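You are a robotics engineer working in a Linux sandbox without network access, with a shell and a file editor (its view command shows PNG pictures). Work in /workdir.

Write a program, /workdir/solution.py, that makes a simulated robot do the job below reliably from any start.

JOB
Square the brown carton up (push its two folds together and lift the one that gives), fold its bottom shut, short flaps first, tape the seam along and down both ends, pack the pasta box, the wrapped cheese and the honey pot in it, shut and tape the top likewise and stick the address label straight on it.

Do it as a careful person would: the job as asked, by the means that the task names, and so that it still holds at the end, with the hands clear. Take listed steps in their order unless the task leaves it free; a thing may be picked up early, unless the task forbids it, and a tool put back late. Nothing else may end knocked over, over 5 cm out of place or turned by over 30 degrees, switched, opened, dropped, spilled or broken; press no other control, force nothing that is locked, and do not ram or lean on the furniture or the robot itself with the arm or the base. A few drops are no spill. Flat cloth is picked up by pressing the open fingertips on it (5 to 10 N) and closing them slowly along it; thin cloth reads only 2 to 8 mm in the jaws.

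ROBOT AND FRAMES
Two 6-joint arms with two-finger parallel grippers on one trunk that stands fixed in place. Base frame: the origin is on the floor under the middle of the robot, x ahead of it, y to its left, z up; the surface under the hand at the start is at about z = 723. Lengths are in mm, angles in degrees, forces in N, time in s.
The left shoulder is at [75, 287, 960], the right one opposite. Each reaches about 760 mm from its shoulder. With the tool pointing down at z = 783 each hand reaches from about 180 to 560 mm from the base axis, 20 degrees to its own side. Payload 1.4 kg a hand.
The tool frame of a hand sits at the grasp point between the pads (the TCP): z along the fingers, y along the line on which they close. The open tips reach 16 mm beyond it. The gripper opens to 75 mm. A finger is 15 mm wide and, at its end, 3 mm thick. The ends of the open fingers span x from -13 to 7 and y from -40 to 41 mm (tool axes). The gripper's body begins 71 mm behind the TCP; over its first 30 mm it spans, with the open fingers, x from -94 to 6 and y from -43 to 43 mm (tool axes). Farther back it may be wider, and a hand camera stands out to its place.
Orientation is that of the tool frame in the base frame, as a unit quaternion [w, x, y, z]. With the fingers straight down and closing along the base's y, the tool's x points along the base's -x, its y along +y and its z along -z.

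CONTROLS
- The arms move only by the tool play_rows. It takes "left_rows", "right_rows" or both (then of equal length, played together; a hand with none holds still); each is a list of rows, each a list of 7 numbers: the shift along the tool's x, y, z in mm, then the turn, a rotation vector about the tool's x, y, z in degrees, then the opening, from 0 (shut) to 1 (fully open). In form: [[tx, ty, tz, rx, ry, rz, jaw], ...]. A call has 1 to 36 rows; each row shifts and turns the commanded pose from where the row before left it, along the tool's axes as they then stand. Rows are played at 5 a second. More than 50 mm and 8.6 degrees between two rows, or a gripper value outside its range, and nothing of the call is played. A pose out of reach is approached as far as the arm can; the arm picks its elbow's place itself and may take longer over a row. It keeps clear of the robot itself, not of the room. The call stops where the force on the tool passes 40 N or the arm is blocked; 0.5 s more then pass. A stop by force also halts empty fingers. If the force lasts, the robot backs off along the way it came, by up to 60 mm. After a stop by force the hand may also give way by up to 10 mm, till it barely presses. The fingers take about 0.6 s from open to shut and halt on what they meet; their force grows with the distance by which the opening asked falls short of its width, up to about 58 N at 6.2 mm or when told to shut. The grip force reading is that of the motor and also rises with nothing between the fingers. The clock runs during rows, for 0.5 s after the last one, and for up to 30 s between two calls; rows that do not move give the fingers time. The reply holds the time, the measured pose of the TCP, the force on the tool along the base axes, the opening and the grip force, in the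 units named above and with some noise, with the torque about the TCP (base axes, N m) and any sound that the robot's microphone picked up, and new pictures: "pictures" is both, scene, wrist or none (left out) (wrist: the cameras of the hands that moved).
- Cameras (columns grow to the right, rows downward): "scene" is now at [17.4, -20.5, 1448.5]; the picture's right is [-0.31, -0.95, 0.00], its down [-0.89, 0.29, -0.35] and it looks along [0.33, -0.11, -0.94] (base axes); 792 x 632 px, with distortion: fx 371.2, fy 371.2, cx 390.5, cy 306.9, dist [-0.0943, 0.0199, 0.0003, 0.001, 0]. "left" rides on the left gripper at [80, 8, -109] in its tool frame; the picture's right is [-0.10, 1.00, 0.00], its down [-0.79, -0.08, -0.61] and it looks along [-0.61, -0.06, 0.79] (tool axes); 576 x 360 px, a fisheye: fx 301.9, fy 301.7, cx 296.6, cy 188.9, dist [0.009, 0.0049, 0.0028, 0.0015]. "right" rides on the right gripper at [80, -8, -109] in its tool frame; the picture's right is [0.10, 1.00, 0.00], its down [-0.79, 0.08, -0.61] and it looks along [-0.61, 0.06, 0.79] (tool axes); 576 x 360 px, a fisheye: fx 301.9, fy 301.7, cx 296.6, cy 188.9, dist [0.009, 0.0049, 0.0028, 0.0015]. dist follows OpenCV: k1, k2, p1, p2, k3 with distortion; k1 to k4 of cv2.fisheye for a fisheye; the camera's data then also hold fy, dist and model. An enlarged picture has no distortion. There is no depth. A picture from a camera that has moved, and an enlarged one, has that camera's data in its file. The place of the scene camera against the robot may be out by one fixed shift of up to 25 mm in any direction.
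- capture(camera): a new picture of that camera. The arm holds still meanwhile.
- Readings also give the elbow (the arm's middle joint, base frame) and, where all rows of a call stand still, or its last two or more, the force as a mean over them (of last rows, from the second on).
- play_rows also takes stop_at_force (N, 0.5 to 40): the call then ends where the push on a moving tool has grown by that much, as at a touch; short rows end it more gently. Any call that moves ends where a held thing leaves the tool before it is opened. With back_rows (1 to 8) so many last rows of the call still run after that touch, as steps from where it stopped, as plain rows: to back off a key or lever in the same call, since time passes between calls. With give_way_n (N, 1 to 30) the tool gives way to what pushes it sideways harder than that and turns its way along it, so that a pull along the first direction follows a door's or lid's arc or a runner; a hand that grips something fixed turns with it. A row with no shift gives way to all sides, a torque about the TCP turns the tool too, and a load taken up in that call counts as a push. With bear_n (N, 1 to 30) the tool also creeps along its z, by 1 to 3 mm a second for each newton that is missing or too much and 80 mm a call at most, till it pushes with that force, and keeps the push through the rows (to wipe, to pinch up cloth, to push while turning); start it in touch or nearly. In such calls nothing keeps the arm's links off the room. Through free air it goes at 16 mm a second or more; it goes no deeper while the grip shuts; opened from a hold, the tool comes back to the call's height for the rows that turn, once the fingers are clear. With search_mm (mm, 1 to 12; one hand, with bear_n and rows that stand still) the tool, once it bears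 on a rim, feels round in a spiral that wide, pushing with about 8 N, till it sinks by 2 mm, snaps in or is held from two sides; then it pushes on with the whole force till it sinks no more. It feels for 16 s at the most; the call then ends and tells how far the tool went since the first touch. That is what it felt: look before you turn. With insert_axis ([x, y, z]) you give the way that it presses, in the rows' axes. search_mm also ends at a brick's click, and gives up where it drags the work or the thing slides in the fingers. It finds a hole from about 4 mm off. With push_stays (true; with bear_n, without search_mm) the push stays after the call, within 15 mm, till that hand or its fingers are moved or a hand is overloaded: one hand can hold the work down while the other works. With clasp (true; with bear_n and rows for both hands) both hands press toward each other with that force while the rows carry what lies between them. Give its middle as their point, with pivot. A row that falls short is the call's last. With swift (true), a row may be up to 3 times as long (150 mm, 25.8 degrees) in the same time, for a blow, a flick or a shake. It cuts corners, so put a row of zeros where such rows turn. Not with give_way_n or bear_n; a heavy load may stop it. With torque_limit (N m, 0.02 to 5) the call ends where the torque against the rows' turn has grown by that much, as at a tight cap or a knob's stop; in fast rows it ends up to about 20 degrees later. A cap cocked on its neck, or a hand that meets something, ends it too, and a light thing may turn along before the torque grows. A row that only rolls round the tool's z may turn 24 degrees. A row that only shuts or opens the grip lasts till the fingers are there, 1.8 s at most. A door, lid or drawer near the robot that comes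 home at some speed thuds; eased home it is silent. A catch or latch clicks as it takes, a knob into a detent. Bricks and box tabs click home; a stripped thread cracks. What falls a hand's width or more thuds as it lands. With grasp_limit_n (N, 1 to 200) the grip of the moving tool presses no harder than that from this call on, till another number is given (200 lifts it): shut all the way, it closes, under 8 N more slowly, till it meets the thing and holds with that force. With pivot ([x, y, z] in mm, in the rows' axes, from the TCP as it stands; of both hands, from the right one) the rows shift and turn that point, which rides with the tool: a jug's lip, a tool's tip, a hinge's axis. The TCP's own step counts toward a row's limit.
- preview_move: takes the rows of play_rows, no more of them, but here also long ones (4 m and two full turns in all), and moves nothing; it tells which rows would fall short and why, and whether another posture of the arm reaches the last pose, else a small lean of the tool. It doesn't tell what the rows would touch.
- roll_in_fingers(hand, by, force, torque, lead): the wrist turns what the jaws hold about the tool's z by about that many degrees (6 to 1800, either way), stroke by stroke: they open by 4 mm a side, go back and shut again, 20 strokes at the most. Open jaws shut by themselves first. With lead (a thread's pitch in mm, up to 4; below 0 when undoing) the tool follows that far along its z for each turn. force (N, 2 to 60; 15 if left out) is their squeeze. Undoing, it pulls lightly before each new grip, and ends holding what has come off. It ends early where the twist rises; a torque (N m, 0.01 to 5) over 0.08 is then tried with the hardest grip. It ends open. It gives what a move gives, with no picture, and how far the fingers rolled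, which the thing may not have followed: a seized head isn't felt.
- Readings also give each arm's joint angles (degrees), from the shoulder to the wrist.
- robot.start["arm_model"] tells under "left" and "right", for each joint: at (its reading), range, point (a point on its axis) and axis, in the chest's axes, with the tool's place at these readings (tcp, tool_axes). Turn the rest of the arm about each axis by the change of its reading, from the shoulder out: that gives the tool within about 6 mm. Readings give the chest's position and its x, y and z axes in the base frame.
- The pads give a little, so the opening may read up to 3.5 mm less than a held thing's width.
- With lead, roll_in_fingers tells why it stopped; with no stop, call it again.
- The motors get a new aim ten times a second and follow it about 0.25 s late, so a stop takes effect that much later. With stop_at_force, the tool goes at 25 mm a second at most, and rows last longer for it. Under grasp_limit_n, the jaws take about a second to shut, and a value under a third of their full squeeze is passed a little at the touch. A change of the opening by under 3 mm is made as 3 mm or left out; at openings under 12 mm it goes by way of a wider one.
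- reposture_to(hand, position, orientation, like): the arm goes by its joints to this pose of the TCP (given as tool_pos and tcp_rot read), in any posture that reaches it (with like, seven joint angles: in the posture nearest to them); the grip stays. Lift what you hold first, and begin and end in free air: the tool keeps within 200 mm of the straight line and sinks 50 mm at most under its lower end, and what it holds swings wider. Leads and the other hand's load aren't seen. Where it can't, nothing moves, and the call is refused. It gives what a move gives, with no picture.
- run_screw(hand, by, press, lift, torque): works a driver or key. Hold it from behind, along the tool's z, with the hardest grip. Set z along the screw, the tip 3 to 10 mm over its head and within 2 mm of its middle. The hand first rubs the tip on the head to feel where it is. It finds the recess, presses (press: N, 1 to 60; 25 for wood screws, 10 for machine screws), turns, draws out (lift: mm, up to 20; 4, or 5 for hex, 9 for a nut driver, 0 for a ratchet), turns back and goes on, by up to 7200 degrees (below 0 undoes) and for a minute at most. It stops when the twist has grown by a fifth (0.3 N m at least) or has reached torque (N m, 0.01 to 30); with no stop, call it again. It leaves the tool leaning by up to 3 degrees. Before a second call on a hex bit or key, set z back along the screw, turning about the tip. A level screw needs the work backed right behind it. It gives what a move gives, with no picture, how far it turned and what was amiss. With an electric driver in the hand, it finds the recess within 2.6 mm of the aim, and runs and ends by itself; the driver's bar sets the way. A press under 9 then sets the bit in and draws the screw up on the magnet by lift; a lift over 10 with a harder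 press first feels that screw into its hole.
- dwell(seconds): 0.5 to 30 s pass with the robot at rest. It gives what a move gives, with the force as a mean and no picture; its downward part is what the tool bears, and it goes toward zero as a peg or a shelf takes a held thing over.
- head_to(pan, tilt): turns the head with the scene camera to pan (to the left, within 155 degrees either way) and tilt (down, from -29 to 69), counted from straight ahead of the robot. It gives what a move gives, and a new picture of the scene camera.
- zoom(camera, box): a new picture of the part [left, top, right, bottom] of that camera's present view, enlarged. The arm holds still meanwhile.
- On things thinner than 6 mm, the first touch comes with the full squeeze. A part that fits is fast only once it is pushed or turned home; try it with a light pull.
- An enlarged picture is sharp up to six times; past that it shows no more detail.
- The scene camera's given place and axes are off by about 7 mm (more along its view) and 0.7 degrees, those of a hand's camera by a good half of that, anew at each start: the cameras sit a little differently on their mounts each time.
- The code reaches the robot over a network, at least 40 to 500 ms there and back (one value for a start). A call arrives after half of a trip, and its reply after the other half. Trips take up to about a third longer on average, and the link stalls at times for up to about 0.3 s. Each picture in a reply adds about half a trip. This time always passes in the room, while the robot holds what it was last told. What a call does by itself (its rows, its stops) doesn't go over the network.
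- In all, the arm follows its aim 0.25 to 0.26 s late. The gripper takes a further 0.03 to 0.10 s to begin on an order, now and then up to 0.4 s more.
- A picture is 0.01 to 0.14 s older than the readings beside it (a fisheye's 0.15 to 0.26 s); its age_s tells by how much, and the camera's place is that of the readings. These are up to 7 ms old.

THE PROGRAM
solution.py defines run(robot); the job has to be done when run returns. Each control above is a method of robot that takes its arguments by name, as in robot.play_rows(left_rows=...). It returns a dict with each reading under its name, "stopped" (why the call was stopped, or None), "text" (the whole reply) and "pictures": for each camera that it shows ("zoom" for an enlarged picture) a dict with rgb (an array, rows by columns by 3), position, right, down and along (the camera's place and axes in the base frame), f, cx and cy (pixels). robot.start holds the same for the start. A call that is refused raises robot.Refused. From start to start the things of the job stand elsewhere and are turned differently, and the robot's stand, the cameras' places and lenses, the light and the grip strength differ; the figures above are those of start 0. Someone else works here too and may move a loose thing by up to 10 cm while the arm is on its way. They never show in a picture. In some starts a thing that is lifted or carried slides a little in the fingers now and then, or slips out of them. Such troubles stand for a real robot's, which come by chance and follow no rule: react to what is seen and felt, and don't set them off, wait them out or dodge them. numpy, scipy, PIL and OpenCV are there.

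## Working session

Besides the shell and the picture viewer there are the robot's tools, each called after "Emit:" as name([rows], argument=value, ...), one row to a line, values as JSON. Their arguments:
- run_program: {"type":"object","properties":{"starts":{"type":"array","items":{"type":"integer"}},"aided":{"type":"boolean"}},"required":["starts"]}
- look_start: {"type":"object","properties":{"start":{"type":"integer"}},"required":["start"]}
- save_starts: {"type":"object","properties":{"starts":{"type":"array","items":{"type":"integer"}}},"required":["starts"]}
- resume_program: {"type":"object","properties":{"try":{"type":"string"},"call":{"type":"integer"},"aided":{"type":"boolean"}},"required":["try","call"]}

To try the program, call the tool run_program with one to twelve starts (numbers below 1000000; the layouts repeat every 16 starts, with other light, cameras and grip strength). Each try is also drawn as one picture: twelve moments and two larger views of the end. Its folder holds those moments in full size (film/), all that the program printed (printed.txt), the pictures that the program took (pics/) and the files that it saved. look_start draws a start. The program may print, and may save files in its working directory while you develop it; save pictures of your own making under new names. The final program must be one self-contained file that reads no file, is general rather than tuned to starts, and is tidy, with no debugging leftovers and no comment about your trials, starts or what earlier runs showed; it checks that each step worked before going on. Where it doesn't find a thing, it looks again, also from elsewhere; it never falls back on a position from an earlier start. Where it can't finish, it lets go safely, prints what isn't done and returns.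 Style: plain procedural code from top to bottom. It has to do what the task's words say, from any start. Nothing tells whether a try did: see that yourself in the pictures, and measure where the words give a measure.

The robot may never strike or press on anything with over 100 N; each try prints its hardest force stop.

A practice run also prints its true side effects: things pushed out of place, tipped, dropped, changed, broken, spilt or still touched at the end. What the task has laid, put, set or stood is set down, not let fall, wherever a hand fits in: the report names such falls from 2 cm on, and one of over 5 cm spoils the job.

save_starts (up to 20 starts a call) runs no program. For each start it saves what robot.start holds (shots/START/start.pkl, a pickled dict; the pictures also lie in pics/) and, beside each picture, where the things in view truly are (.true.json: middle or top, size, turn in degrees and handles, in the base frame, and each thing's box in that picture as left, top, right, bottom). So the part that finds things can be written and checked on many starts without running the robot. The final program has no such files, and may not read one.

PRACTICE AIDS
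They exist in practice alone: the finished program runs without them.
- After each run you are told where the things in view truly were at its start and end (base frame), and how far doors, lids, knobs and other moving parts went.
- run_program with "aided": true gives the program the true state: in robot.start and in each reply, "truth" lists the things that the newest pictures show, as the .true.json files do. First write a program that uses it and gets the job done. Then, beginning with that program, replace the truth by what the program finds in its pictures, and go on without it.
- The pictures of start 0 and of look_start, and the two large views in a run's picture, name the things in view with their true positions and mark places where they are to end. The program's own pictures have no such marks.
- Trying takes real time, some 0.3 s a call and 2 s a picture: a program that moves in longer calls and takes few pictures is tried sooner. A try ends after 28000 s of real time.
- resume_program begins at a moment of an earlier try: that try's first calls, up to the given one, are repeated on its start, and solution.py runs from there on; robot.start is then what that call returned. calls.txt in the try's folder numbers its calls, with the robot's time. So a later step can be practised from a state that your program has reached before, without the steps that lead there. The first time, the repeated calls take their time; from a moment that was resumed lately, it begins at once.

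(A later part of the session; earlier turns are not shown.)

View /workdir/pics/m.png

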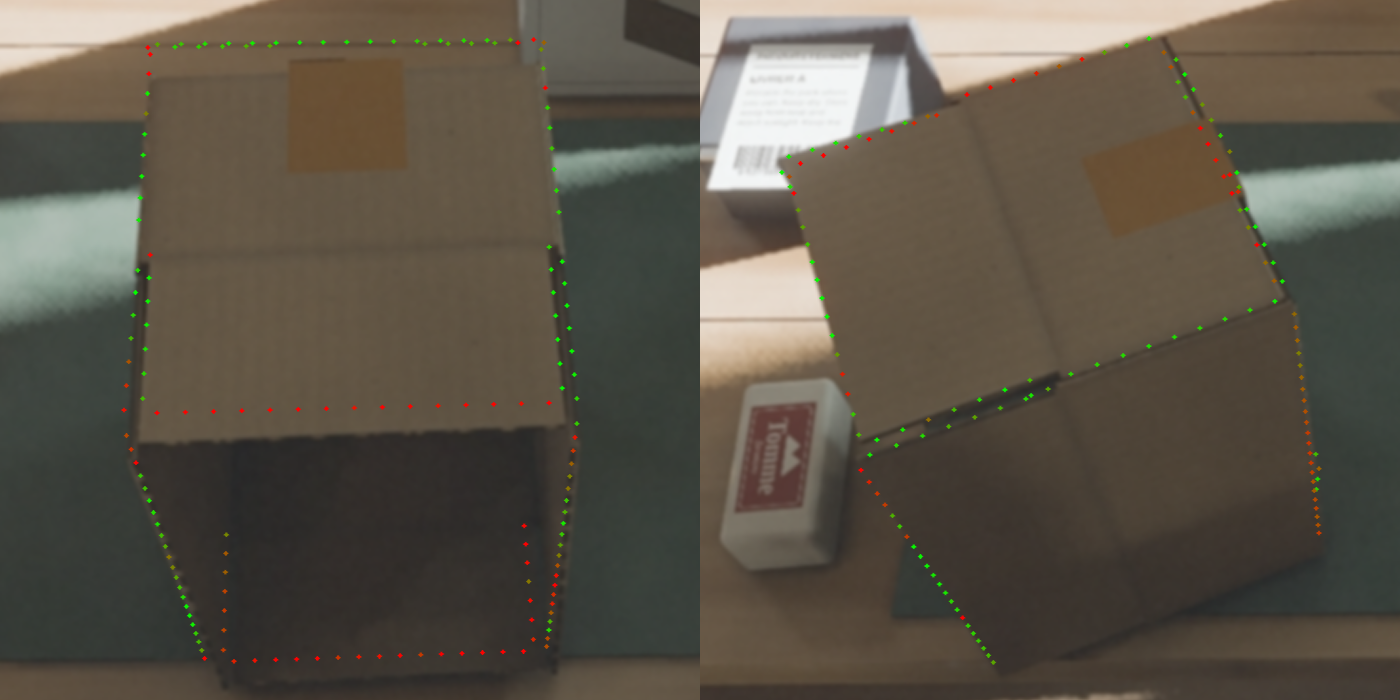

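```bash
cd /workdir && grep -n "has_moved" src/*.py; cat dev/mk.py; cat dev/ed.py; cat src/g_square.py
```

```text
src/f_look.py:137:def has_moved(carton):
src/h_turn.py:65:    if has_moved(WORLD["carton"]):
src/h_turn.py:116:        if not has_moved(carton):
src/h_turn.py:142:    if not has_moved(carton):
src/i_flaps.py:25:    if has_moved(WORLD["carton"]):
src/k_flip.py:24:    if has_moved(carton):
src/l_pack.py:22:        if not has_moved(carton):
#!/usr/bin/env python3
"mk.py [final] [last=step] [from=try:mark] [plan=a,b] [with=file]: builds solution.py"
import sys,glob,pickle,base64,re
o=dict(a.split('=') if '=' in a else (a,1) for a in sys.argv[1:])
src=''.join(open(f).read().rstrip('\n')+'\n\n\n' for f in sorted(glob.glob('/workdir/src/[a-y]_*.py'))).rstrip('\n')+'\n'
if 'final' in o: out=re.sub(r'(?m)^ *#D .*\n','',src)
else:
    out=src.replace('#D ','')+open('/workdir/dev/z_dev.py').read()
    for w in filter(None,o.get('with','').split(',')): out+=open('/workdir/dev/%s.py'%w).read()
    st='None'
    if 'from' in o:
        st=''
        for one in o['from'].split(','):
            t,m=one.split(':'); f=glob.glob(f'/workdir/runs/{t}/mark_{m}.pkl')[0]; raw=open(f,'rb').read(); print(f.split('/')[3],'call',pickle.loads(raw)['n'])
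            st+=f'pickle.loads(__import__("base64").b64decode({base64.b64encode(raw)!r})),'
    out+=f"\nSTATES={st}\nLAST={o.get('last')!r}\nPLAN={o['plan'].split(',') if 'plan' in o else None!r}\nKEEP_HEAD={'head' in o}\n"
compile(out,'solution.py','exec'); open('/workdir/solution.py','w').write(out)
def sub(p,a,b):
    p='/workdir/src/'+p if not p.startswith('/') else p; s=open(p).read(); assert s.count(a)>=1,(p,a[:60]); open(p,'w').write(s.replace(a,b))
def between(p,a,b,new):
    p='/workdir/src/'+p if not p.startswith('/') else p; s=open(p).read(); i=s.index(a); j=s.index(b,i) if b else len(s); open(p,'w').write(s[:i]+new+s[j:])
# ---------------------------------------------------------------- squaring the carton up

ANCHOR, HOOK = vec(7, 3, 16), vec(7, -JAW_SPAN / 2, 16)
# A stance is a hand's pitch, roll and spin; an offset is a place along the folds.
STANCES = {"left": [vec(pitch, roll, spin) for spin in (0, -25, 25) for roll in (25, 15) for pitch in (10, 0, 20, 30)],
           "right": [vec(pitch, 15, 0) for pitch in (10, 0, 20, 30)]}
OFFSETS = (-10, -25, 10, -40, 25, 40)
CARRYING = {"yaw": -10, "left": vec(15, 22, 0), "right": vec(15, 15, 0)}


def hold_at(base, yaw, **more):
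    """How the lying carton is held: the middle of the wall that it lies on, its heading, the hands' stances,
    and how far the right finger is above its usual height and down the wall from the fold."""
    return {**CARRYING, "base": base, "yaw": yaw, "up": 0, "deep": 0, **more}


def lying_tube(hold, angle):
    """The carton on its side, opened by an angle."""
    axes = turn(Z * hold["yaw"]) @ ON_SIDE
    return carton_at(hold["base"] - axes[:, 0] * WIDTH / 2 * cos(angle), axes, shear=angle - 90)


def base_of(tube):
    return vec(*wall(tube, RIGHT)[0][:2], MAT_Z)


def anchor_way(hold, squeeze=0, out=0, up=0):
    """The shut left fingers at the carton's left fold, planted on the mat unless they are up."""
    left = turn(Z * hold["yaw"]) @ Y
    push = -squeeze * left if up else -0.72 * squeeze * left - (5 + 0.3 * squeeze) * Z
    return way(hold["base"] + left * (126 + out) + Z * up, pointing("left", *hold["left"], hold["yaw"]), 0, ANCHOR, push)


def hook_way(hold, angle, squeeze=0, out=0, up=0):
    """The open right fingers astride the right fold, squeezing it toward the left one."""
    left = turn(Z * hold["yaw"]) @ Y
    tip = hold["base"] - 122 * left + 3.4 * Z + (160 - hold["deep"]) * (Z * sin(angle) - left * cos(angle))
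    return way(tip - left * out + Z * (up + hold["up"]), pointing("right", *hold["right"], hold["yaw"]), JAW_SPAN, HOOK,
               squeeze * unit(hold["base"] + 122 * left - tip))


def flat_hold(flat, offset, **stances):
    return hold_at(flat["place"] + flat["axes"] @ vec(offset, 80, 0), flat["yaw"], **stances)


def raised(hold, angle):
    """The right hand pitches ahead as it goes up."""
    return {**hold, "right": hold["right"] + X * angle / 10}


def fold_stance(hand, flat, offset):
    """The best stance for a hand at its fold of the flat carton, and how well that suits it."""
    def ways(hold):
        if hand == "left":
            return [anchor_way(hold, 20, out=4), anchor_way(hold, up=45)]
        return [hook_way(hold, 2, 20, out=8, up=-4), hook_way(hold, 27), hook_way(raised(hold, 80), 80)]
    return choose(STANCES[hand], lambda stance: ease(hand, ways(flat_hold(flat, offset, **{hand: stance})), surroundings()))


def shove_flat(flat, hand):
    """Pushes the flat carton by a flap's edge, away from what stands too close on a hand's side."""
    offset, _ = choose((-70, 70, -90, 90, -115, 115), lambda offset: fold_stance(hand, flat, offset)[1])
    hold = flat_hold(flat, offset, **{hand: fold_stance(hand, flat, offset)[0]})
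    start = anchor_way(hold, out=3, up=3) if hand == "left" else hook_way(hold, 2, out=5, up=-5)
    inward = -SIDE[hand] * Y
    travel(hand, shifted(start, 60 * Z))
    move({hand: [shifted(start, 8 * Z)]}, mm=12)
    settle(hand)
    move({hand: [start, shifted(start, 50 * inward), shifted(start, 44 * inward + 10 * Z), shifted(start, 44 * inward + 90 * Z)]}, mm=9)
    park(hand)


def fold_hold(flat, first=0):
    """A hold at the folds that suits both hands, and the hand that has too little room there, if any."""
    offset, _ = choose(np.roll(OFFSETS, -first), lambda offset: min(fold_stance(hand, flat, offset)[1] for hand in SIDE), 6)
    plans = {hand: fold_stance(hand, flat, offset) for hand in SIDE}
    tight = min(SIDE, key=lambda hand: plans[hand][1])
    #D print('  folds', offset, {h: (p[0], round(p[1])) for h, p in plans.items()})
    return flat_hold(flat, offset, left=plans["left"][0], right=plans["right"][0]), tight if plans[tight][1] < 3 else None


def reach_folds(first):
    """Brings the fingers over the two folds of the flat carton."""
    for _ in range(6):
        flat = WORLD["flat"] = look_at_flat(WORLD["flat"])
        hold, tight = fold_hold(flat, first)
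        if tight:
            park()
            shove_flat(flat, tight)
            continue
        travel("left", anchor_way(hold, out=3, up=45), rest=0)
        travel("right", hook_way(hold, 2, out=8, up=40))
        if norm(look_at_flat(flat)["place"] - flat["place"]) < 5:
            return hold
    raise Trouble("the fingers find no room at the carton's folds")


def squeeze_folds(hold, angle, newtons, mm=8):
    """Pushes the folds together with the right one lifted to an angle; gives the span between the fingers."""
    move({"left": [anchor_way(hold, newtons)], "right": [hook_way(hold, angle, newtons)]}, mm=mm, rest=0.4)
    #D tell('sq', hold['up'], angle, newtons, off('left'), off('right'), norm(where("left", ANCHOR) - where("right", HOOK)), force('right'))
    return norm(where("left", ANCHOR) - where("right", HOOK))


def crack_open(hold):
    """Pushes the folds together and lifts the right one; tells whether the carton "opens", "holds" or the finger "slips"."""
    move({"left": [anchor_way(hold, out=3, up=7)]}, mm=10, rest=0.6)
    settle("left")
    move({"left": [anchor_way(hold, out=2)] * 2, "right": [hook_way(hold, 2, out=8, up=up) for up in (10, 0)]}, mm=12, rest=0.6)
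    settle("right", within=0.8)
    span, outcome = squeeze_folds(hold, 2, 7, 5), "slips"
    if span > 389 and span - squeeze_folds(hold, 2, 29) < 22:
        squeeze_folds(hold, 10, 29, 5)
        closer = span - squeeze_folds(hold, 27, 12)
        if 6 < closer < 28:
            return "opens"
        outcome = "holds" if -5 < closer <= 6 else "slips"
        squeeze_folds(hold, 8, 5)
    move({"left": [anchor_way(hold, out=3, up=up) for up in (3, 45)], "right": [hook_way(hold, 2, out=8, up=up) for up in (15, 50)]}, mm=12)
    return outcome


def raise_fold(hold, angle):
    """Lifts the right fold on from an angle till the carton is nearly square; gives the hold."""
    steps = [(now, np.interp(now, (27, 80), (12, 9))) for now in np.linspace(angle, 80, 7)]
    WORLD["carton"] = lying_tube(hold, 60)
    move({"left": [anchor_way(hold, newtons) for _, newtons in steps],
          "right": [hook_way(raised(hold, now), now, newtons) for now, newtons in steps]}, mm=10, rest=0.4)
    #D tell('open', off('left'), off('right'), force('right'))
    return raised(hold, 80)


def open_flat():
    """Opens the flat carton between the hands; gives their hold.

    It opens best when pushed at its upper layer, so the right finger goes as high as it can without slipping over.
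    """
    WORLD["carton"], up = None, -1.0
    for attempt in range(12):
        hold = {**reach_folds(attempt // 3), "up": up}
        outcome = crack_open(hold)
        if outcome == "opens":
            return raise_fold(hold, 32)
        up = wrapped(up + (1.1 if outcome == "holds" else -1.5) + 2, 9) - 2
    raise Trouble("the carton does not open")


def tube_station():
    """Where the carton has room to be leant over and stood up."""
    def room(hold):
        points = np.vstack([carton_edges(lying_tube(hold, angle), [(side, end) for side in range(4) for end in (-1, 1)])[0] for angle in (80, 136)])
        return gap_to_solids(np.column_stack([points, np.zeros(len(points))]), surroundings())
    return choose([hold_at(vec(x, y, MAT_Z), CARRYING["yaw"]) for y in range(0, -101, -10) for x in (465, 450)], room, 12)[0]


def carry_tube(hold):
    """Slides the carton, squeezed between the hands, to its station, sideways first; gives the hold as the fingers find it there."""
    station = {**tube_station(), "up": hold["up"], "deep": hold["deep"]}
    steps = [{key: hold[key] + (station[key] - hold[key]) * t for key in hold} for t in np.linspace(0, 1, 5)]
    for step, t in zip(steps, (0, 0.4, 0.8, 1, 1)):
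        step["base"][1] = hold["base"][1] + (station["base"][1] - hold["base"][1]) * t
    move({"left": [anchor_way(step, 9, up=10) for step in steps], "right": [hook_way(step, 80, 9) for step in steps]}, mm=9, deg=3, rest=0.6)
    anchor, hook = where("left", ANCHOR), where("right", HOOK)
    yaw = heading(anchor - hook) - 90
    #D tell('carried', station['base'], off('left'), off('right'), force('right'), yaw, norm((anchor - hook)[:2]))
    return {**station, "yaw": yaw, "base": vec(*anchor[:2], MAT_Z) - turn(Z * yaw) @ Y * 124}


def lean_tube(hold, angle):
    """Leans the carton's walls past upright for a while, so that they spring back to square."""
    left = turn(Z * hold["yaw"]) @ Y

    def pressed(now):
        return {**hook_way(hold, now), "push": 12 * (left * cos(now) - Z * sin(now)) + 5 * (left * sin(now) + Z * cos(now))}

    move({"left": [anchor_way(hold, out=12, up=14)], "right": [pressed(82)]}, mm=8)
    move({"left": [aim("left", -110 * aim("left")["axes"][:, 2])]})
    WORLD["carton"] = lying_tube(hold, 85)
    park("left")
    #D tell('alone', off('right'), force('right'))
    move({"right": [pressed(now) for now in np.linspace(82, angle, 7)]}, mm=10)
    wait(14)
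    #D tell('leant', angle, off('right'), force('right'))
    move({"right": [hook_way(hold, now, up=5) for now in np.linspace(angle, 85, 7)]}, mm=12)
    move({"right": [aim("right", 60 * Z)]})
    return look_at_carton(lying_tube(hold, 90), shear=8, flaps=3, or_else=[lying_tube(hold, now) for now in (50, 62, 74)])


def take_tube(tube):
    """Takes the open carton between the hands again."""
    hold, angle = hold_at(base_of(tube), yaw_of(tube), deep=15), 90 + tube["shear"]
    travel("left", anchor_way(hold, out=14, up=45), rest=0)
    travel("right", hook_way(hold, angle, out=14, up=50))
    move({"left": [anchor_way(hold, out=14, up=10), anchor_way(hold, 9, up=10)],
          "right": [hook_way(hold, angle, out=14, up=3), hook_way(hold, min(angle, 80), 9)]}, mm=9)
    return hold


def reopen(angle):
    """Opens the carton again when it has sunk back to an angle; gives the hold."""
    hold = {**fold_hold(WORLD["flat"])[0], "up": -9}
    travel("left", anchor_way(hold, out=12, up=45), rest=0)
    travel("right", hook_way(hold, angle, out=14, up=60))
    move({"left": [anchor_way(hold, out=12, up=5), anchor_way(hold, out=6)], "right": [hook_way(hold, angle, out=14, up=up) for up in (10, 0)]}, mm=9)
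    if squeeze_folds(hold, angle, 12) < norm(anchor_way(hold)["place"] - hook_way(hold, angle)["place"]) - 24:
        raise Trouble("a finger has slipped over its fold")
    return raise_fold({**hold, "up": -5}, angle + 4)


def take_and_open():
    """Takes the carton between the hands and opens it, however flat it lies; gives the hold."""
    tube = WORLD["carton"]
    if tube and tube["shear"] > -25:
        return take_tube(tube)
    if tube:
        axes = turn(Z * yaw_of(tube))
        WORLD["flat"] = {"place": base_of(tube) - 80 * axes[:, 1], "axes": axes, "yaw": yaw_of(tube)}
    return reopen(90 + tube["shear"]) if tube and tube["shear"] > -83 else open_flat()


def square_up():
    angle = 132
    for _ in range(4):
        shear = lean_tube(carry_tube(take_and_open()), angle)["shear"]
        if shear > -4:
            return
        angle = min(angle - 1.2 * shear, 152)
    if shear < -8:
        raise Trouble("the carton does not stay square")
```

```bash
cd /workdir && cat src/i_flaps.py src/m_top.py
```

```text
# ---------------------------------------------------------------- folding flaps

def flap_way(carton, side, angle, radius, axes, newtons=0, along=0, sense=1):
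    """The shut fingers on an upper flap that stands at an angle, at a radius from its crease.

    With a sense of 1 they push it shut, from outside; with -1 they push it open.
    """
    _, inward, direction, _ = wall(carton, side)
    out, face = Z * cos(angle) + inward * sin(angle), sense * (inward * cos(angle) - Z * sin(angle))
    corner = TIP + vec(8, 3, 0) * np.tanh(4 * face @ axes)
    return way(hinge(carton, side) + direction * along + out * radius - face * BOARD / 2, axes, 0, corner, face * newtons)


def note_flap(side, angle):
    upper = WORLD["carton"]["upper"].copy()
    upper[side] = angle
    WORLD["carton"] = {**WORLD["carton"], "upper": upper}


def reach_flaps(sides, finger):
    """Brings each hand behind its flap; tells whether the carton is still there. finger(hand, side, angle) gives the way points."""
    starts = {hand: finger(hand, side, min(WORLD["carton"]["upper"][side] - 22, 20)) for hand, side in sides.items()}
    for hand, start in starts.items():
        travel(hand, shifted(start, 45 * Z + 20 * SIDE[hand] * Y, axes=turn(-12 * SIDE[hand] * X) @ start["axes"]), rest=0)
    if has_moved(WORLD["carton"]):
        return False
    move({hand: [start] for hand, start in starts.items()}, rest=0.6)
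    settle(*sides, within=2.5)
    return True


def angle_at_finger(hand, side):
    arm = where(hand, aim(hand)["at"]) - hinge(WORLD["carton"], side)
    return wrapped(heading((arm[2], arm @ wall(WORLD["carton"], side)[1])) - 90) + 90


def fold_flaps(sides, finger, last):
    """Folds flaps stage by stage, and no farther if one sticks; gives the angle that they have come to."""
    angles = np.arange(last, min(WORLD["carton"]["upper"][side] for side in sides.values()) - 20, -8)[::-1]
    for stage in np.array_split(angles, len(angles) // 4 + 1):
        move({hand: [finger(hand, side, angle) for angle in stage] for hand, side in sides.items()}, mm=12, rest=0.2)
        #D print('    fold', stage[-1], *[(off(hand), round(angle_at_finger(hand, side))) for hand, side in sides.items()])
        if min(angle_at_finger(hand, side) for hand, side in sides.items()) < stage[-1] - 24:
            break
    for side in sides.values():
        note_flap(side, stage[-1])
    #D tell('fold', sides, last)
    return stage[-1]


def leave_flaps(sides, finger):
    back = {hand: [shifted(finger(hand, side, angle), push=0 * Z) for angle in np.linspace(WORLD["carton"]["upper"][side], 40, 7)]
            for hand, side in sides.items()}
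    move({hand: points + [shifted(points[-1], 45 * Z + 25 * SIDE[hand] * Y)] for hand, points in back.items()}, mm=15)


def crease(sides, finger, last, seconds):
    """Folds flaps, one for each hand, and holds them till their creases have set."""
    if reach_flaps(sides, finger):
        if fold_flaps(sides, finger, last) == last:
            wait(seconds)
        leave_flaps(sides, finger)


def fold_short_flaps():
    """Folds the short flaps far in, so that they spring back no farther than level."""
    def finger(hand, side, angle):
        axes = pointing(hand, 12, np.interp(angle, (10, 80, 115, 155), (5, 30, 30, 15)), -90, yaw_of(WORLD["carton"]) - 90)
        radius = np.interp(angle, (-20, 20, 70, 115, 150), (62, 58, 70, 61, 54))
        return flap_way(WORLD["carton"], side, angle, radius, axes, np.interp(angle, (-10, 40), (0, 4)))

    for _ in range(3):
        crease({"left": FAR, "right": NEAR}, finger, 160, 22)
        carton = look_at_carton({**WORLD["carton"], "upper": vec(90, 90, 0, 0)}, flaps=(35, 35, 5, 5))
        if carton["upper"][:2].min() > 82:
            return
    raise Trouble("the short flaps do not stay down")


def long_finger(hand, side, angle):
    axes = pointing(hand, 16 - 6 * SIDE[hand], np.interp(angle, (10, 75), (35, 45)), -20, yaw_of(WORLD["carton"]))
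    return flap_way(WORLD["carton"], side, angle, np.interp(angle, (-20, 60), (66, 62)), axes, np.interp(angle, (0, 60), (0, 4)))


def fold_long_flaps():
    for _ in range(3):
        crease({"left": LEFT, "right": RIGHT}, long_finger, 90, 18)
        carton = look_at_carton({**WORLD["carton"], "upper": AJAR}, flaps=(3, 3, 22, 22))
        if carton["upper"][2:].min() > 42:
            return
    raise Trouble("the long flaps do not fold")


def fold_bottom():
    if WORLD["carton"]["upper"][:2].min() < 82:
        stand_up()
        true_up()
        fold_short_flaps()
    if WORLD["carton"]["upper"][2:].max() < 25:
        set_upright(*taping_spot())
    fold_long_flaps()
# ---------------------------------------------------------------- shutting the top

def fold_near_flap():
    """The near flap has room in front of the goods to be folded far in, so that it stays down."""
    def finger(hand, side, angle):
        radius = np.interp(angle, (-20, 25, 60, 120, 150), (64, 58, 60, 58, 54))
        axes = pointing(hand, np.interp(angle, (110, 155), (14, 8)), 8, 0, yaw_of(WORLD["carton"]))
        return flap_way(WORLD["carton"], side, angle, radius, axes, np.interp(angle, (-10, 40), (0, 4)))

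    for _ in range(3):
        before = WORLD["carton"]["upper"]
        crease({"right": NEAR}, finger, 158, 22)
        if look_at_carton({**WORLD["carton"], "upper": vec(before[FAR], 90, *before[2:])}, flaps=(5, 35, 6, 6))["upper"][NEAR] > 82:
            return
    raise Trouble("the near flap does not stay down")


def top_finger(hand, side, angle):
    if side != FAR:
        return long_finger(hand, side, angle)
    axes = pointing(hand, np.interp(angle, (-10, 90), (42, 18)), np.interp(angle, (20, 80), (22, 10)), 0, yaw_of(WORLD["carton"]))
    return flap_way(WORLD["carton"], side, angle, np.interp(angle, (-20, 40), (70, 58)), axes, np.interp(angle, (-10, 40), (0, 4)), -33)


def fold_top():
    """The goods keep the far flap from being folded far in, so one hand holds it down till a long flap lies on it."""
    if WORLD["carton"]["upper"][NEAR] < 82:
        fold_near_flap()
    for _ in range(3):
        if reach_flaps({"right": FAR, "left": LEFT}, top_finger):
            fold_flaps({"right": FAR}, top_finger, 96)
            wait(8)
            fold_flaps({"left": LEFT}, top_finger, 90)
            move({"right": [aim("right", 25 * Z, push=0 * Z), shifted(top_finger("right", FAR, 30), 60 * Z - 50 * X, push=0 * Z)]}, mm=15)
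            if reach_flaps({"right": RIGHT}, top_finger):
                fold_flaps({"right": RIGHT}, top_finger, 90)
                wait(18)
                leave_flaps({"right": RIGHT}, top_finger)
            leave_flaps({"left": LEFT}, top_finger)
        if look_at_carton({**WORLD["carton"], "upper": vec(88, 92, 52, 52)}, flaps=(8, 3, 22, 22))["upper"][2:].min() > 42:
            return
    raise Trouble("the top flaps do not fold")
```

```bash
cd /workdir && cat src/l_pack.py
```

```text
# ---------------------------------------------------------------- packing

FLOOR = 10 - HEIGHT / 2 - BOARD / 2
# For each of the goods: its hand, its size, its weight, how hard and how far below its top it is gripped,
# the hand's pitches, its place in the carton (along and across), and the roll that keeps the hand off the wall there.
GOODS = {"pasta box": {"hand": "left", "size": vec(110, 52, 60), "weight": 2.0, "grip": 14, "depth": 8, "pitches": (12, 18, 6, 0), "slot": (24, -34), "roll": 12},
         "wrapped cheese": {"hand": "left", "size": vec(100, 50, 40), "weight": 1.5, "grip": 6, "depth": 7, "pitches": (10, 5, 0, -5), "slot": (-2, 20), "roll": 0},
         "honey pot": {"hand": "right", "size": vec(52, 52, 63), "weight": 1.5, "grip": 15, "depth": 16, "pitches": (46, 40), "slot": (86, 22), "roll": 0}}


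def spread_flaps():
    """Bends the long flaps outward, out of the hands' way."""
    def finger(hand, side, angle):
        axes = pointing(hand, 15, np.interp(angle, (-60, 0), (14, 8)), 0, yaw_of(carton))
        return flap_way(carton, side, angle, 62, axes, np.interp(angle, (-30, 0), (4, 0)), sense=-1)

    sides = {"left": LEFT, "right": RIGHT}
    for _ in range(3):
        carton = WORLD["carton"]
        for hand, side in sides.items():
            travel(hand, shifted(finger(hand, side, 17), 50 * Z), rest=0)
        if not has_moved(carton):
            settle(*SIDE, within=3)
            move({hand: [finger(hand, side, angle) for angle in (17, 0, -15, -30, -45, -58)] for hand, side in sides.items()}, mm=12)
            #D tell('spread', off('left'), off('right'))
            wait(10)
            move({hand: [shifted(finger(hand, side, angle), up * Z, push=0 * Z) for angle, up in ((-40, 0), (-10, 5), (-10, 60))] for hand, side in sides.items()}, mm=15)
        if look_at_carton({**carton, "upper": vec(0, 0, -30, -30)}, flaps=(4, 4, 15, 15))["upper"][2:].max() < -20:
            return
    raise Trouble("the long flaps do not stay apart")


def grasp_way(name, thing, yaw, pitch, roll):
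    goods = GOODS[name]
    return way(thing["place"] + Z * (goods["size"][2] - goods["depth"]), pointing(goods["hand"], pitch, roll, 0, yaw), JAW_SPAN, TCP)


def best_grasp(name, thing):
    """The heading, pitch and roll that give the hand most room at a thing."""
    hand, (length, width, _) = GOODS[name]["hand"], GOODS[name]["size"]
    yaws = thing["yaw"] + vec(-180, 0, 180) if length > width else np.arange(-105, 46, 15)
    solids = surroundings(but=name) + carton_solids()
    choices = [(yaw, pitch, roll) for roll in (0, 8, -8, 16, -16, 24, -24) for pitch in GOODS[name]["pitches"] for yaw in sorted(yaws, key=abs)]
    return choose(choices, lambda c: ease(hand, [drawn_back(grasp_way(name, thing, *c), *back) for back in ((0, 0), (65, 15))], solids) - abs(c[2]) / 8, 5)


def nudge_clear(name, thing, worth):
    """Pushes a thing along the table, if that gives the hand more room at it; tells whether it did."""
    hand, size = GOODS[name]["hand"], GOODS[name]["size"]
    solids = surroundings(but=name) + carton_solids()

    def ways(face, distance, spin, pitch):
        ahead, back = turn(Z * (thing["yaw"] + 90 * face)) @ X, size[face % 2] / 2
        axes = pointing(hand, pitch, yaw=wrapped(heading(ahead) + spin))
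        return [way(thing["place"] + ahead * (along - back) + Z * up, axes, 0)
                for along, up in ((-28, 100), (-28, 16), (distance - 8, 16), (distance - 28, 24), (distance - 28, 100))]

    def gain(push):
        shift = turn(Z * (thing["yaw"] + 90 * push[0])) @ X * push[1]
        points = placed(name, thing["place"] + shift, thing["axes"])[0]
        if gap_to_solids(np.column_stack([points, np.zeros(len(points))]), solids) < 5 or points[:, 0].min() < WORLD["mat"][0] - 180:
            return -np.inf
        return min(best_grasp(name, {**thing, "place": thing["place"] + shift})[1], 2 + stance_for(push)[1]) - worth

    def stance_for(push):
        return choose(list(itertools.product((90, -90, 0, 180), (0, 15, -15))), lambda stance: ease(hand, ways(*push, *stance), solids), 4)

    push, value = choose([(face, distance) for distance in (35, 60, 90) for face in range(4)], gain, 5 - worth)
    #D print('  nudge', push, value)
    if value < 3:
        return False
    path = ways(*push, *stance_for(push)[0])
    travel(hand, path[0], rest=1.2)
    if confirmed(hand, name):
        settle(hand, within=2)
        move({hand: path[1:]}, mm=9)
    return True


def pick_up(name):
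    """Takes one of the goods from the table; tells whether it is in the hand."""
    goods, thing = GOODS[name], find_thing(name)
    hand, (length, width, height) = goods["hand"], goods["size"]
    (yaw, pitch, roll), worth = best_grasp(name, thing)
    #D print('  grasp', name, yaw, pitch, roll, worth)
    if worth < 2 and nudge_clear(name, thing, worth):
        return False
    if worth < -4:
        raise Trouble(f"the fingers find no room at the {name}")
    over = drawn_back(grasp_way(name, thing, yaw, pitch, roll), 65, 15)
    travel(hand, over, rest=1.2)
    thing = confirmed(hand, name)
    if not thing:
        return False
    grasp = grasp_way(name, thing, yaw, pitch, roll)
    move({hand: [drawn_back(grasp, 25, 12)]}, mm=12, rest=0.4)
    settle(hand, within=1.5)
    if not confirmed(hand, name):
        move({hand: [over]}, mm=12)
        return False
    move({hand: [grasp]}, mm=8, rest=0.4)
    #D print('  down', off(hand))
    if lag(hand)[2] < 6 and norm(lag(hand)) < 11:
        settle(hand, within=2)
        move({hand: [aim(hand, jaw=0)]}, grasp_limit_n=goods["grip"], rest=1.2)
    #D tell('grip', read_gap(hand), off(hand), LINK['reading'][hand + '_finger_force'])
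    if abs(read_gap(hand) - width + 1) > 5 + abs(roll) / 3:
        move({hand: [aim(hand, jaw=JAW_SPAN)]}, rest=0.8)
        move({hand: [over]}, mm=12)
        return False
    own = pointing(hand, pitch).T
    foot = own @ (turn(-Z * yaw) @ (thing["place"] - where(hand, TCP)) * (1, 0, 1))
    balls = np.array([(x, 0, z, 27) for x in np.linspace(-1, 1, 4) * (length / 2 - 22) for z in (22, height - 22)])
    ARM[hand]["load"] = {"name": name, "weight": goods["weight"], "middle": foot + own @ Z * height / 2, "balls": carried(balls, foot, own),
                         "pose": (foot, own), "up": Z @ own.T}
    WORLD["homes"][name] = {**WORLD["things"].pop(name), "axes": turn(Z * yaw)}
    lifts = [[aim(hand, aside + up * Z) for up in (8, 45, 80)] for aside in (0 * X, -15 * X, 15 * X, -15 * Y, 15 * Y)]
    move({hand: [aim(hand, 8 * Z)] + choose(lifts, lambda lift: ease(hand, lift, surroundings()), 3)[0]}, mm=10, rest=0.4)
    #D held(name, 'lifted')
    return True


def slot_way(name, up=0, back=0):
    """The hand with one of the goods over its place on the carton's floor. The thing may tilt a little for the hand's sake."""
    goods, carton = GOODS[name], WORLD["carton"]
    foot, own = ARM[goods["hand"]]["load"]["pose"]
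    pitch, aloft = np.clip(goods["pitches"][0] - np.degrees(np.arcsin(own[2, 0])), -8, 8), np.interp(up, (70, 185), (0, 14))
    tilt = turn(-X * SIDE[goods["hand"]] * (goods["roll"] + aloft)) @ turn(-Y * (pitch + aloft / 2))
    place = vec(*goods["slot"], FLOOR) + vec(-back, 0, up + np.abs(tilt[2, :2]) @ goods["size"][:2] / 2)
    return way(carton["middle"] + carton["axes"] @ place, carton["axes"] @ tilt @ own.T, 0, foot)


def put_in(name):
    hand, back = GOODS[name]["hand"], max(GOODS[name]["slot"][0] - 60, 0)
    travel(hand, slot_way(name, 185, back))
    track_carton(WORLD["carton"])
    #D held(name, 'aloft')
    path = [slot_way(name, 185, back), slot_way(name, 100, back), slot_way(name, 70)]
    move({hand: path[1:]}, mm=14, rest=0.4)
    settle(hand, within=1.5)
    #D held(name, 'over')
    move({hand: [slot_way(name, 12)]}, mm=9, rest=0.4)
    #D held(name, 'near')
    if norm(lag(hand)) < 6:
        settle(hand, within=2.5)
    move({hand: [slot_way(name, -1)]}, mm=4, rest=0.4)
    ARM[hand]["load"], jaw = None, GOODS[name]["size"][1] + 9
    move({hand: [aim(hand)]}, rest=0.2)
    #D tell('low', off(hand), force(hand), read_gap(hand), in_carton(name))
    move({hand: [aim(hand, jaw=jaw)]}, rest=0.8)
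    move({hand: [{**point, "jaw": jaw} for point in path[::-1]]}, mm=14)


def seen_inside(name):
    """One of the goods as it lies in the carton, or nothing if it isn't seen near its place there."""
    carton = look_at_carton(flaps=(4, 4, 6, 6))
    slot = carton["middle"] + carton["axes"] @ vec(*GOODS[name]["slot"], FLOOR)
    yaws = yaw_of(carton) + np.arange(-18, 19, 6) if len(ZONES[name][2]) > 1 else [0]
    thing = locate(scene_picture(slot + 50 * Z, 140), name, slot, 36, yaws, 4, slot[2], boards(carton).values())
    #D print('  inside', name, (thing['place'] - carton['middle']) @ carton['axes'], thing['yaw'] - yaw_of(carton), '%.2f %.2f' % (thing['share'], thing['colour']), thing['count'], in_carton(name)); shot('in', slot, 170)
    return thing if likeness(thing) > 0.5 else None


def push_to_wall(pasta):
    """Slides the pasta box against the right wall, which leaves room for the fingers beside it."""
    carton = WORLD["carton"]
    along, across, _ = (pasta["place"] - carton["middle"]) @ carton["axes"]

    def finger(across, up, newtons=0):
        place = carton["middle"] + carton["axes"] @ vec(np.clip(along, 12, 32), across, FLOOR + up)
        return way(place, pointing("left", 12, 14, 0, yaw_of(carton)), 0, vec(-1, -3, 16), -newtons * carton["axes"][:, 1])

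    travel("left", finger(across + 44, 190))
    move({"left": [finger(across + 44, 18)]}, mm=16, rest=0.4)
    move({"left": [finger(-27, 18, 2)]}, mm=6, rest=0.4)
    #D tell('pushed', off('left'), in_carton('pasta box'))
    move({"left": [finger(-8, 25), finger(0, 190)]}, mm=16)


def pack_one(name):
    thing = seen_inside(name) if name in WORLD["fallen"] else None
    for _ in range(6):
        if not thing and pick_up(name):
            put_in(name)
            thing = seen_inside(name)
        if thing:
            return thing
    raise Trouble(f"the {name} does not get into the carton")


def pack():
    if WORLD["carton"]["upper"][2:].max() > -20:
        spread_flaps()
    for name in GOODS:
        if name not in WORLD["placed"]:
            thing = pack_one(name)
            WORLD["placed"].append(name)
            if name == "pasta box":
                push_to_wall(thing)
```

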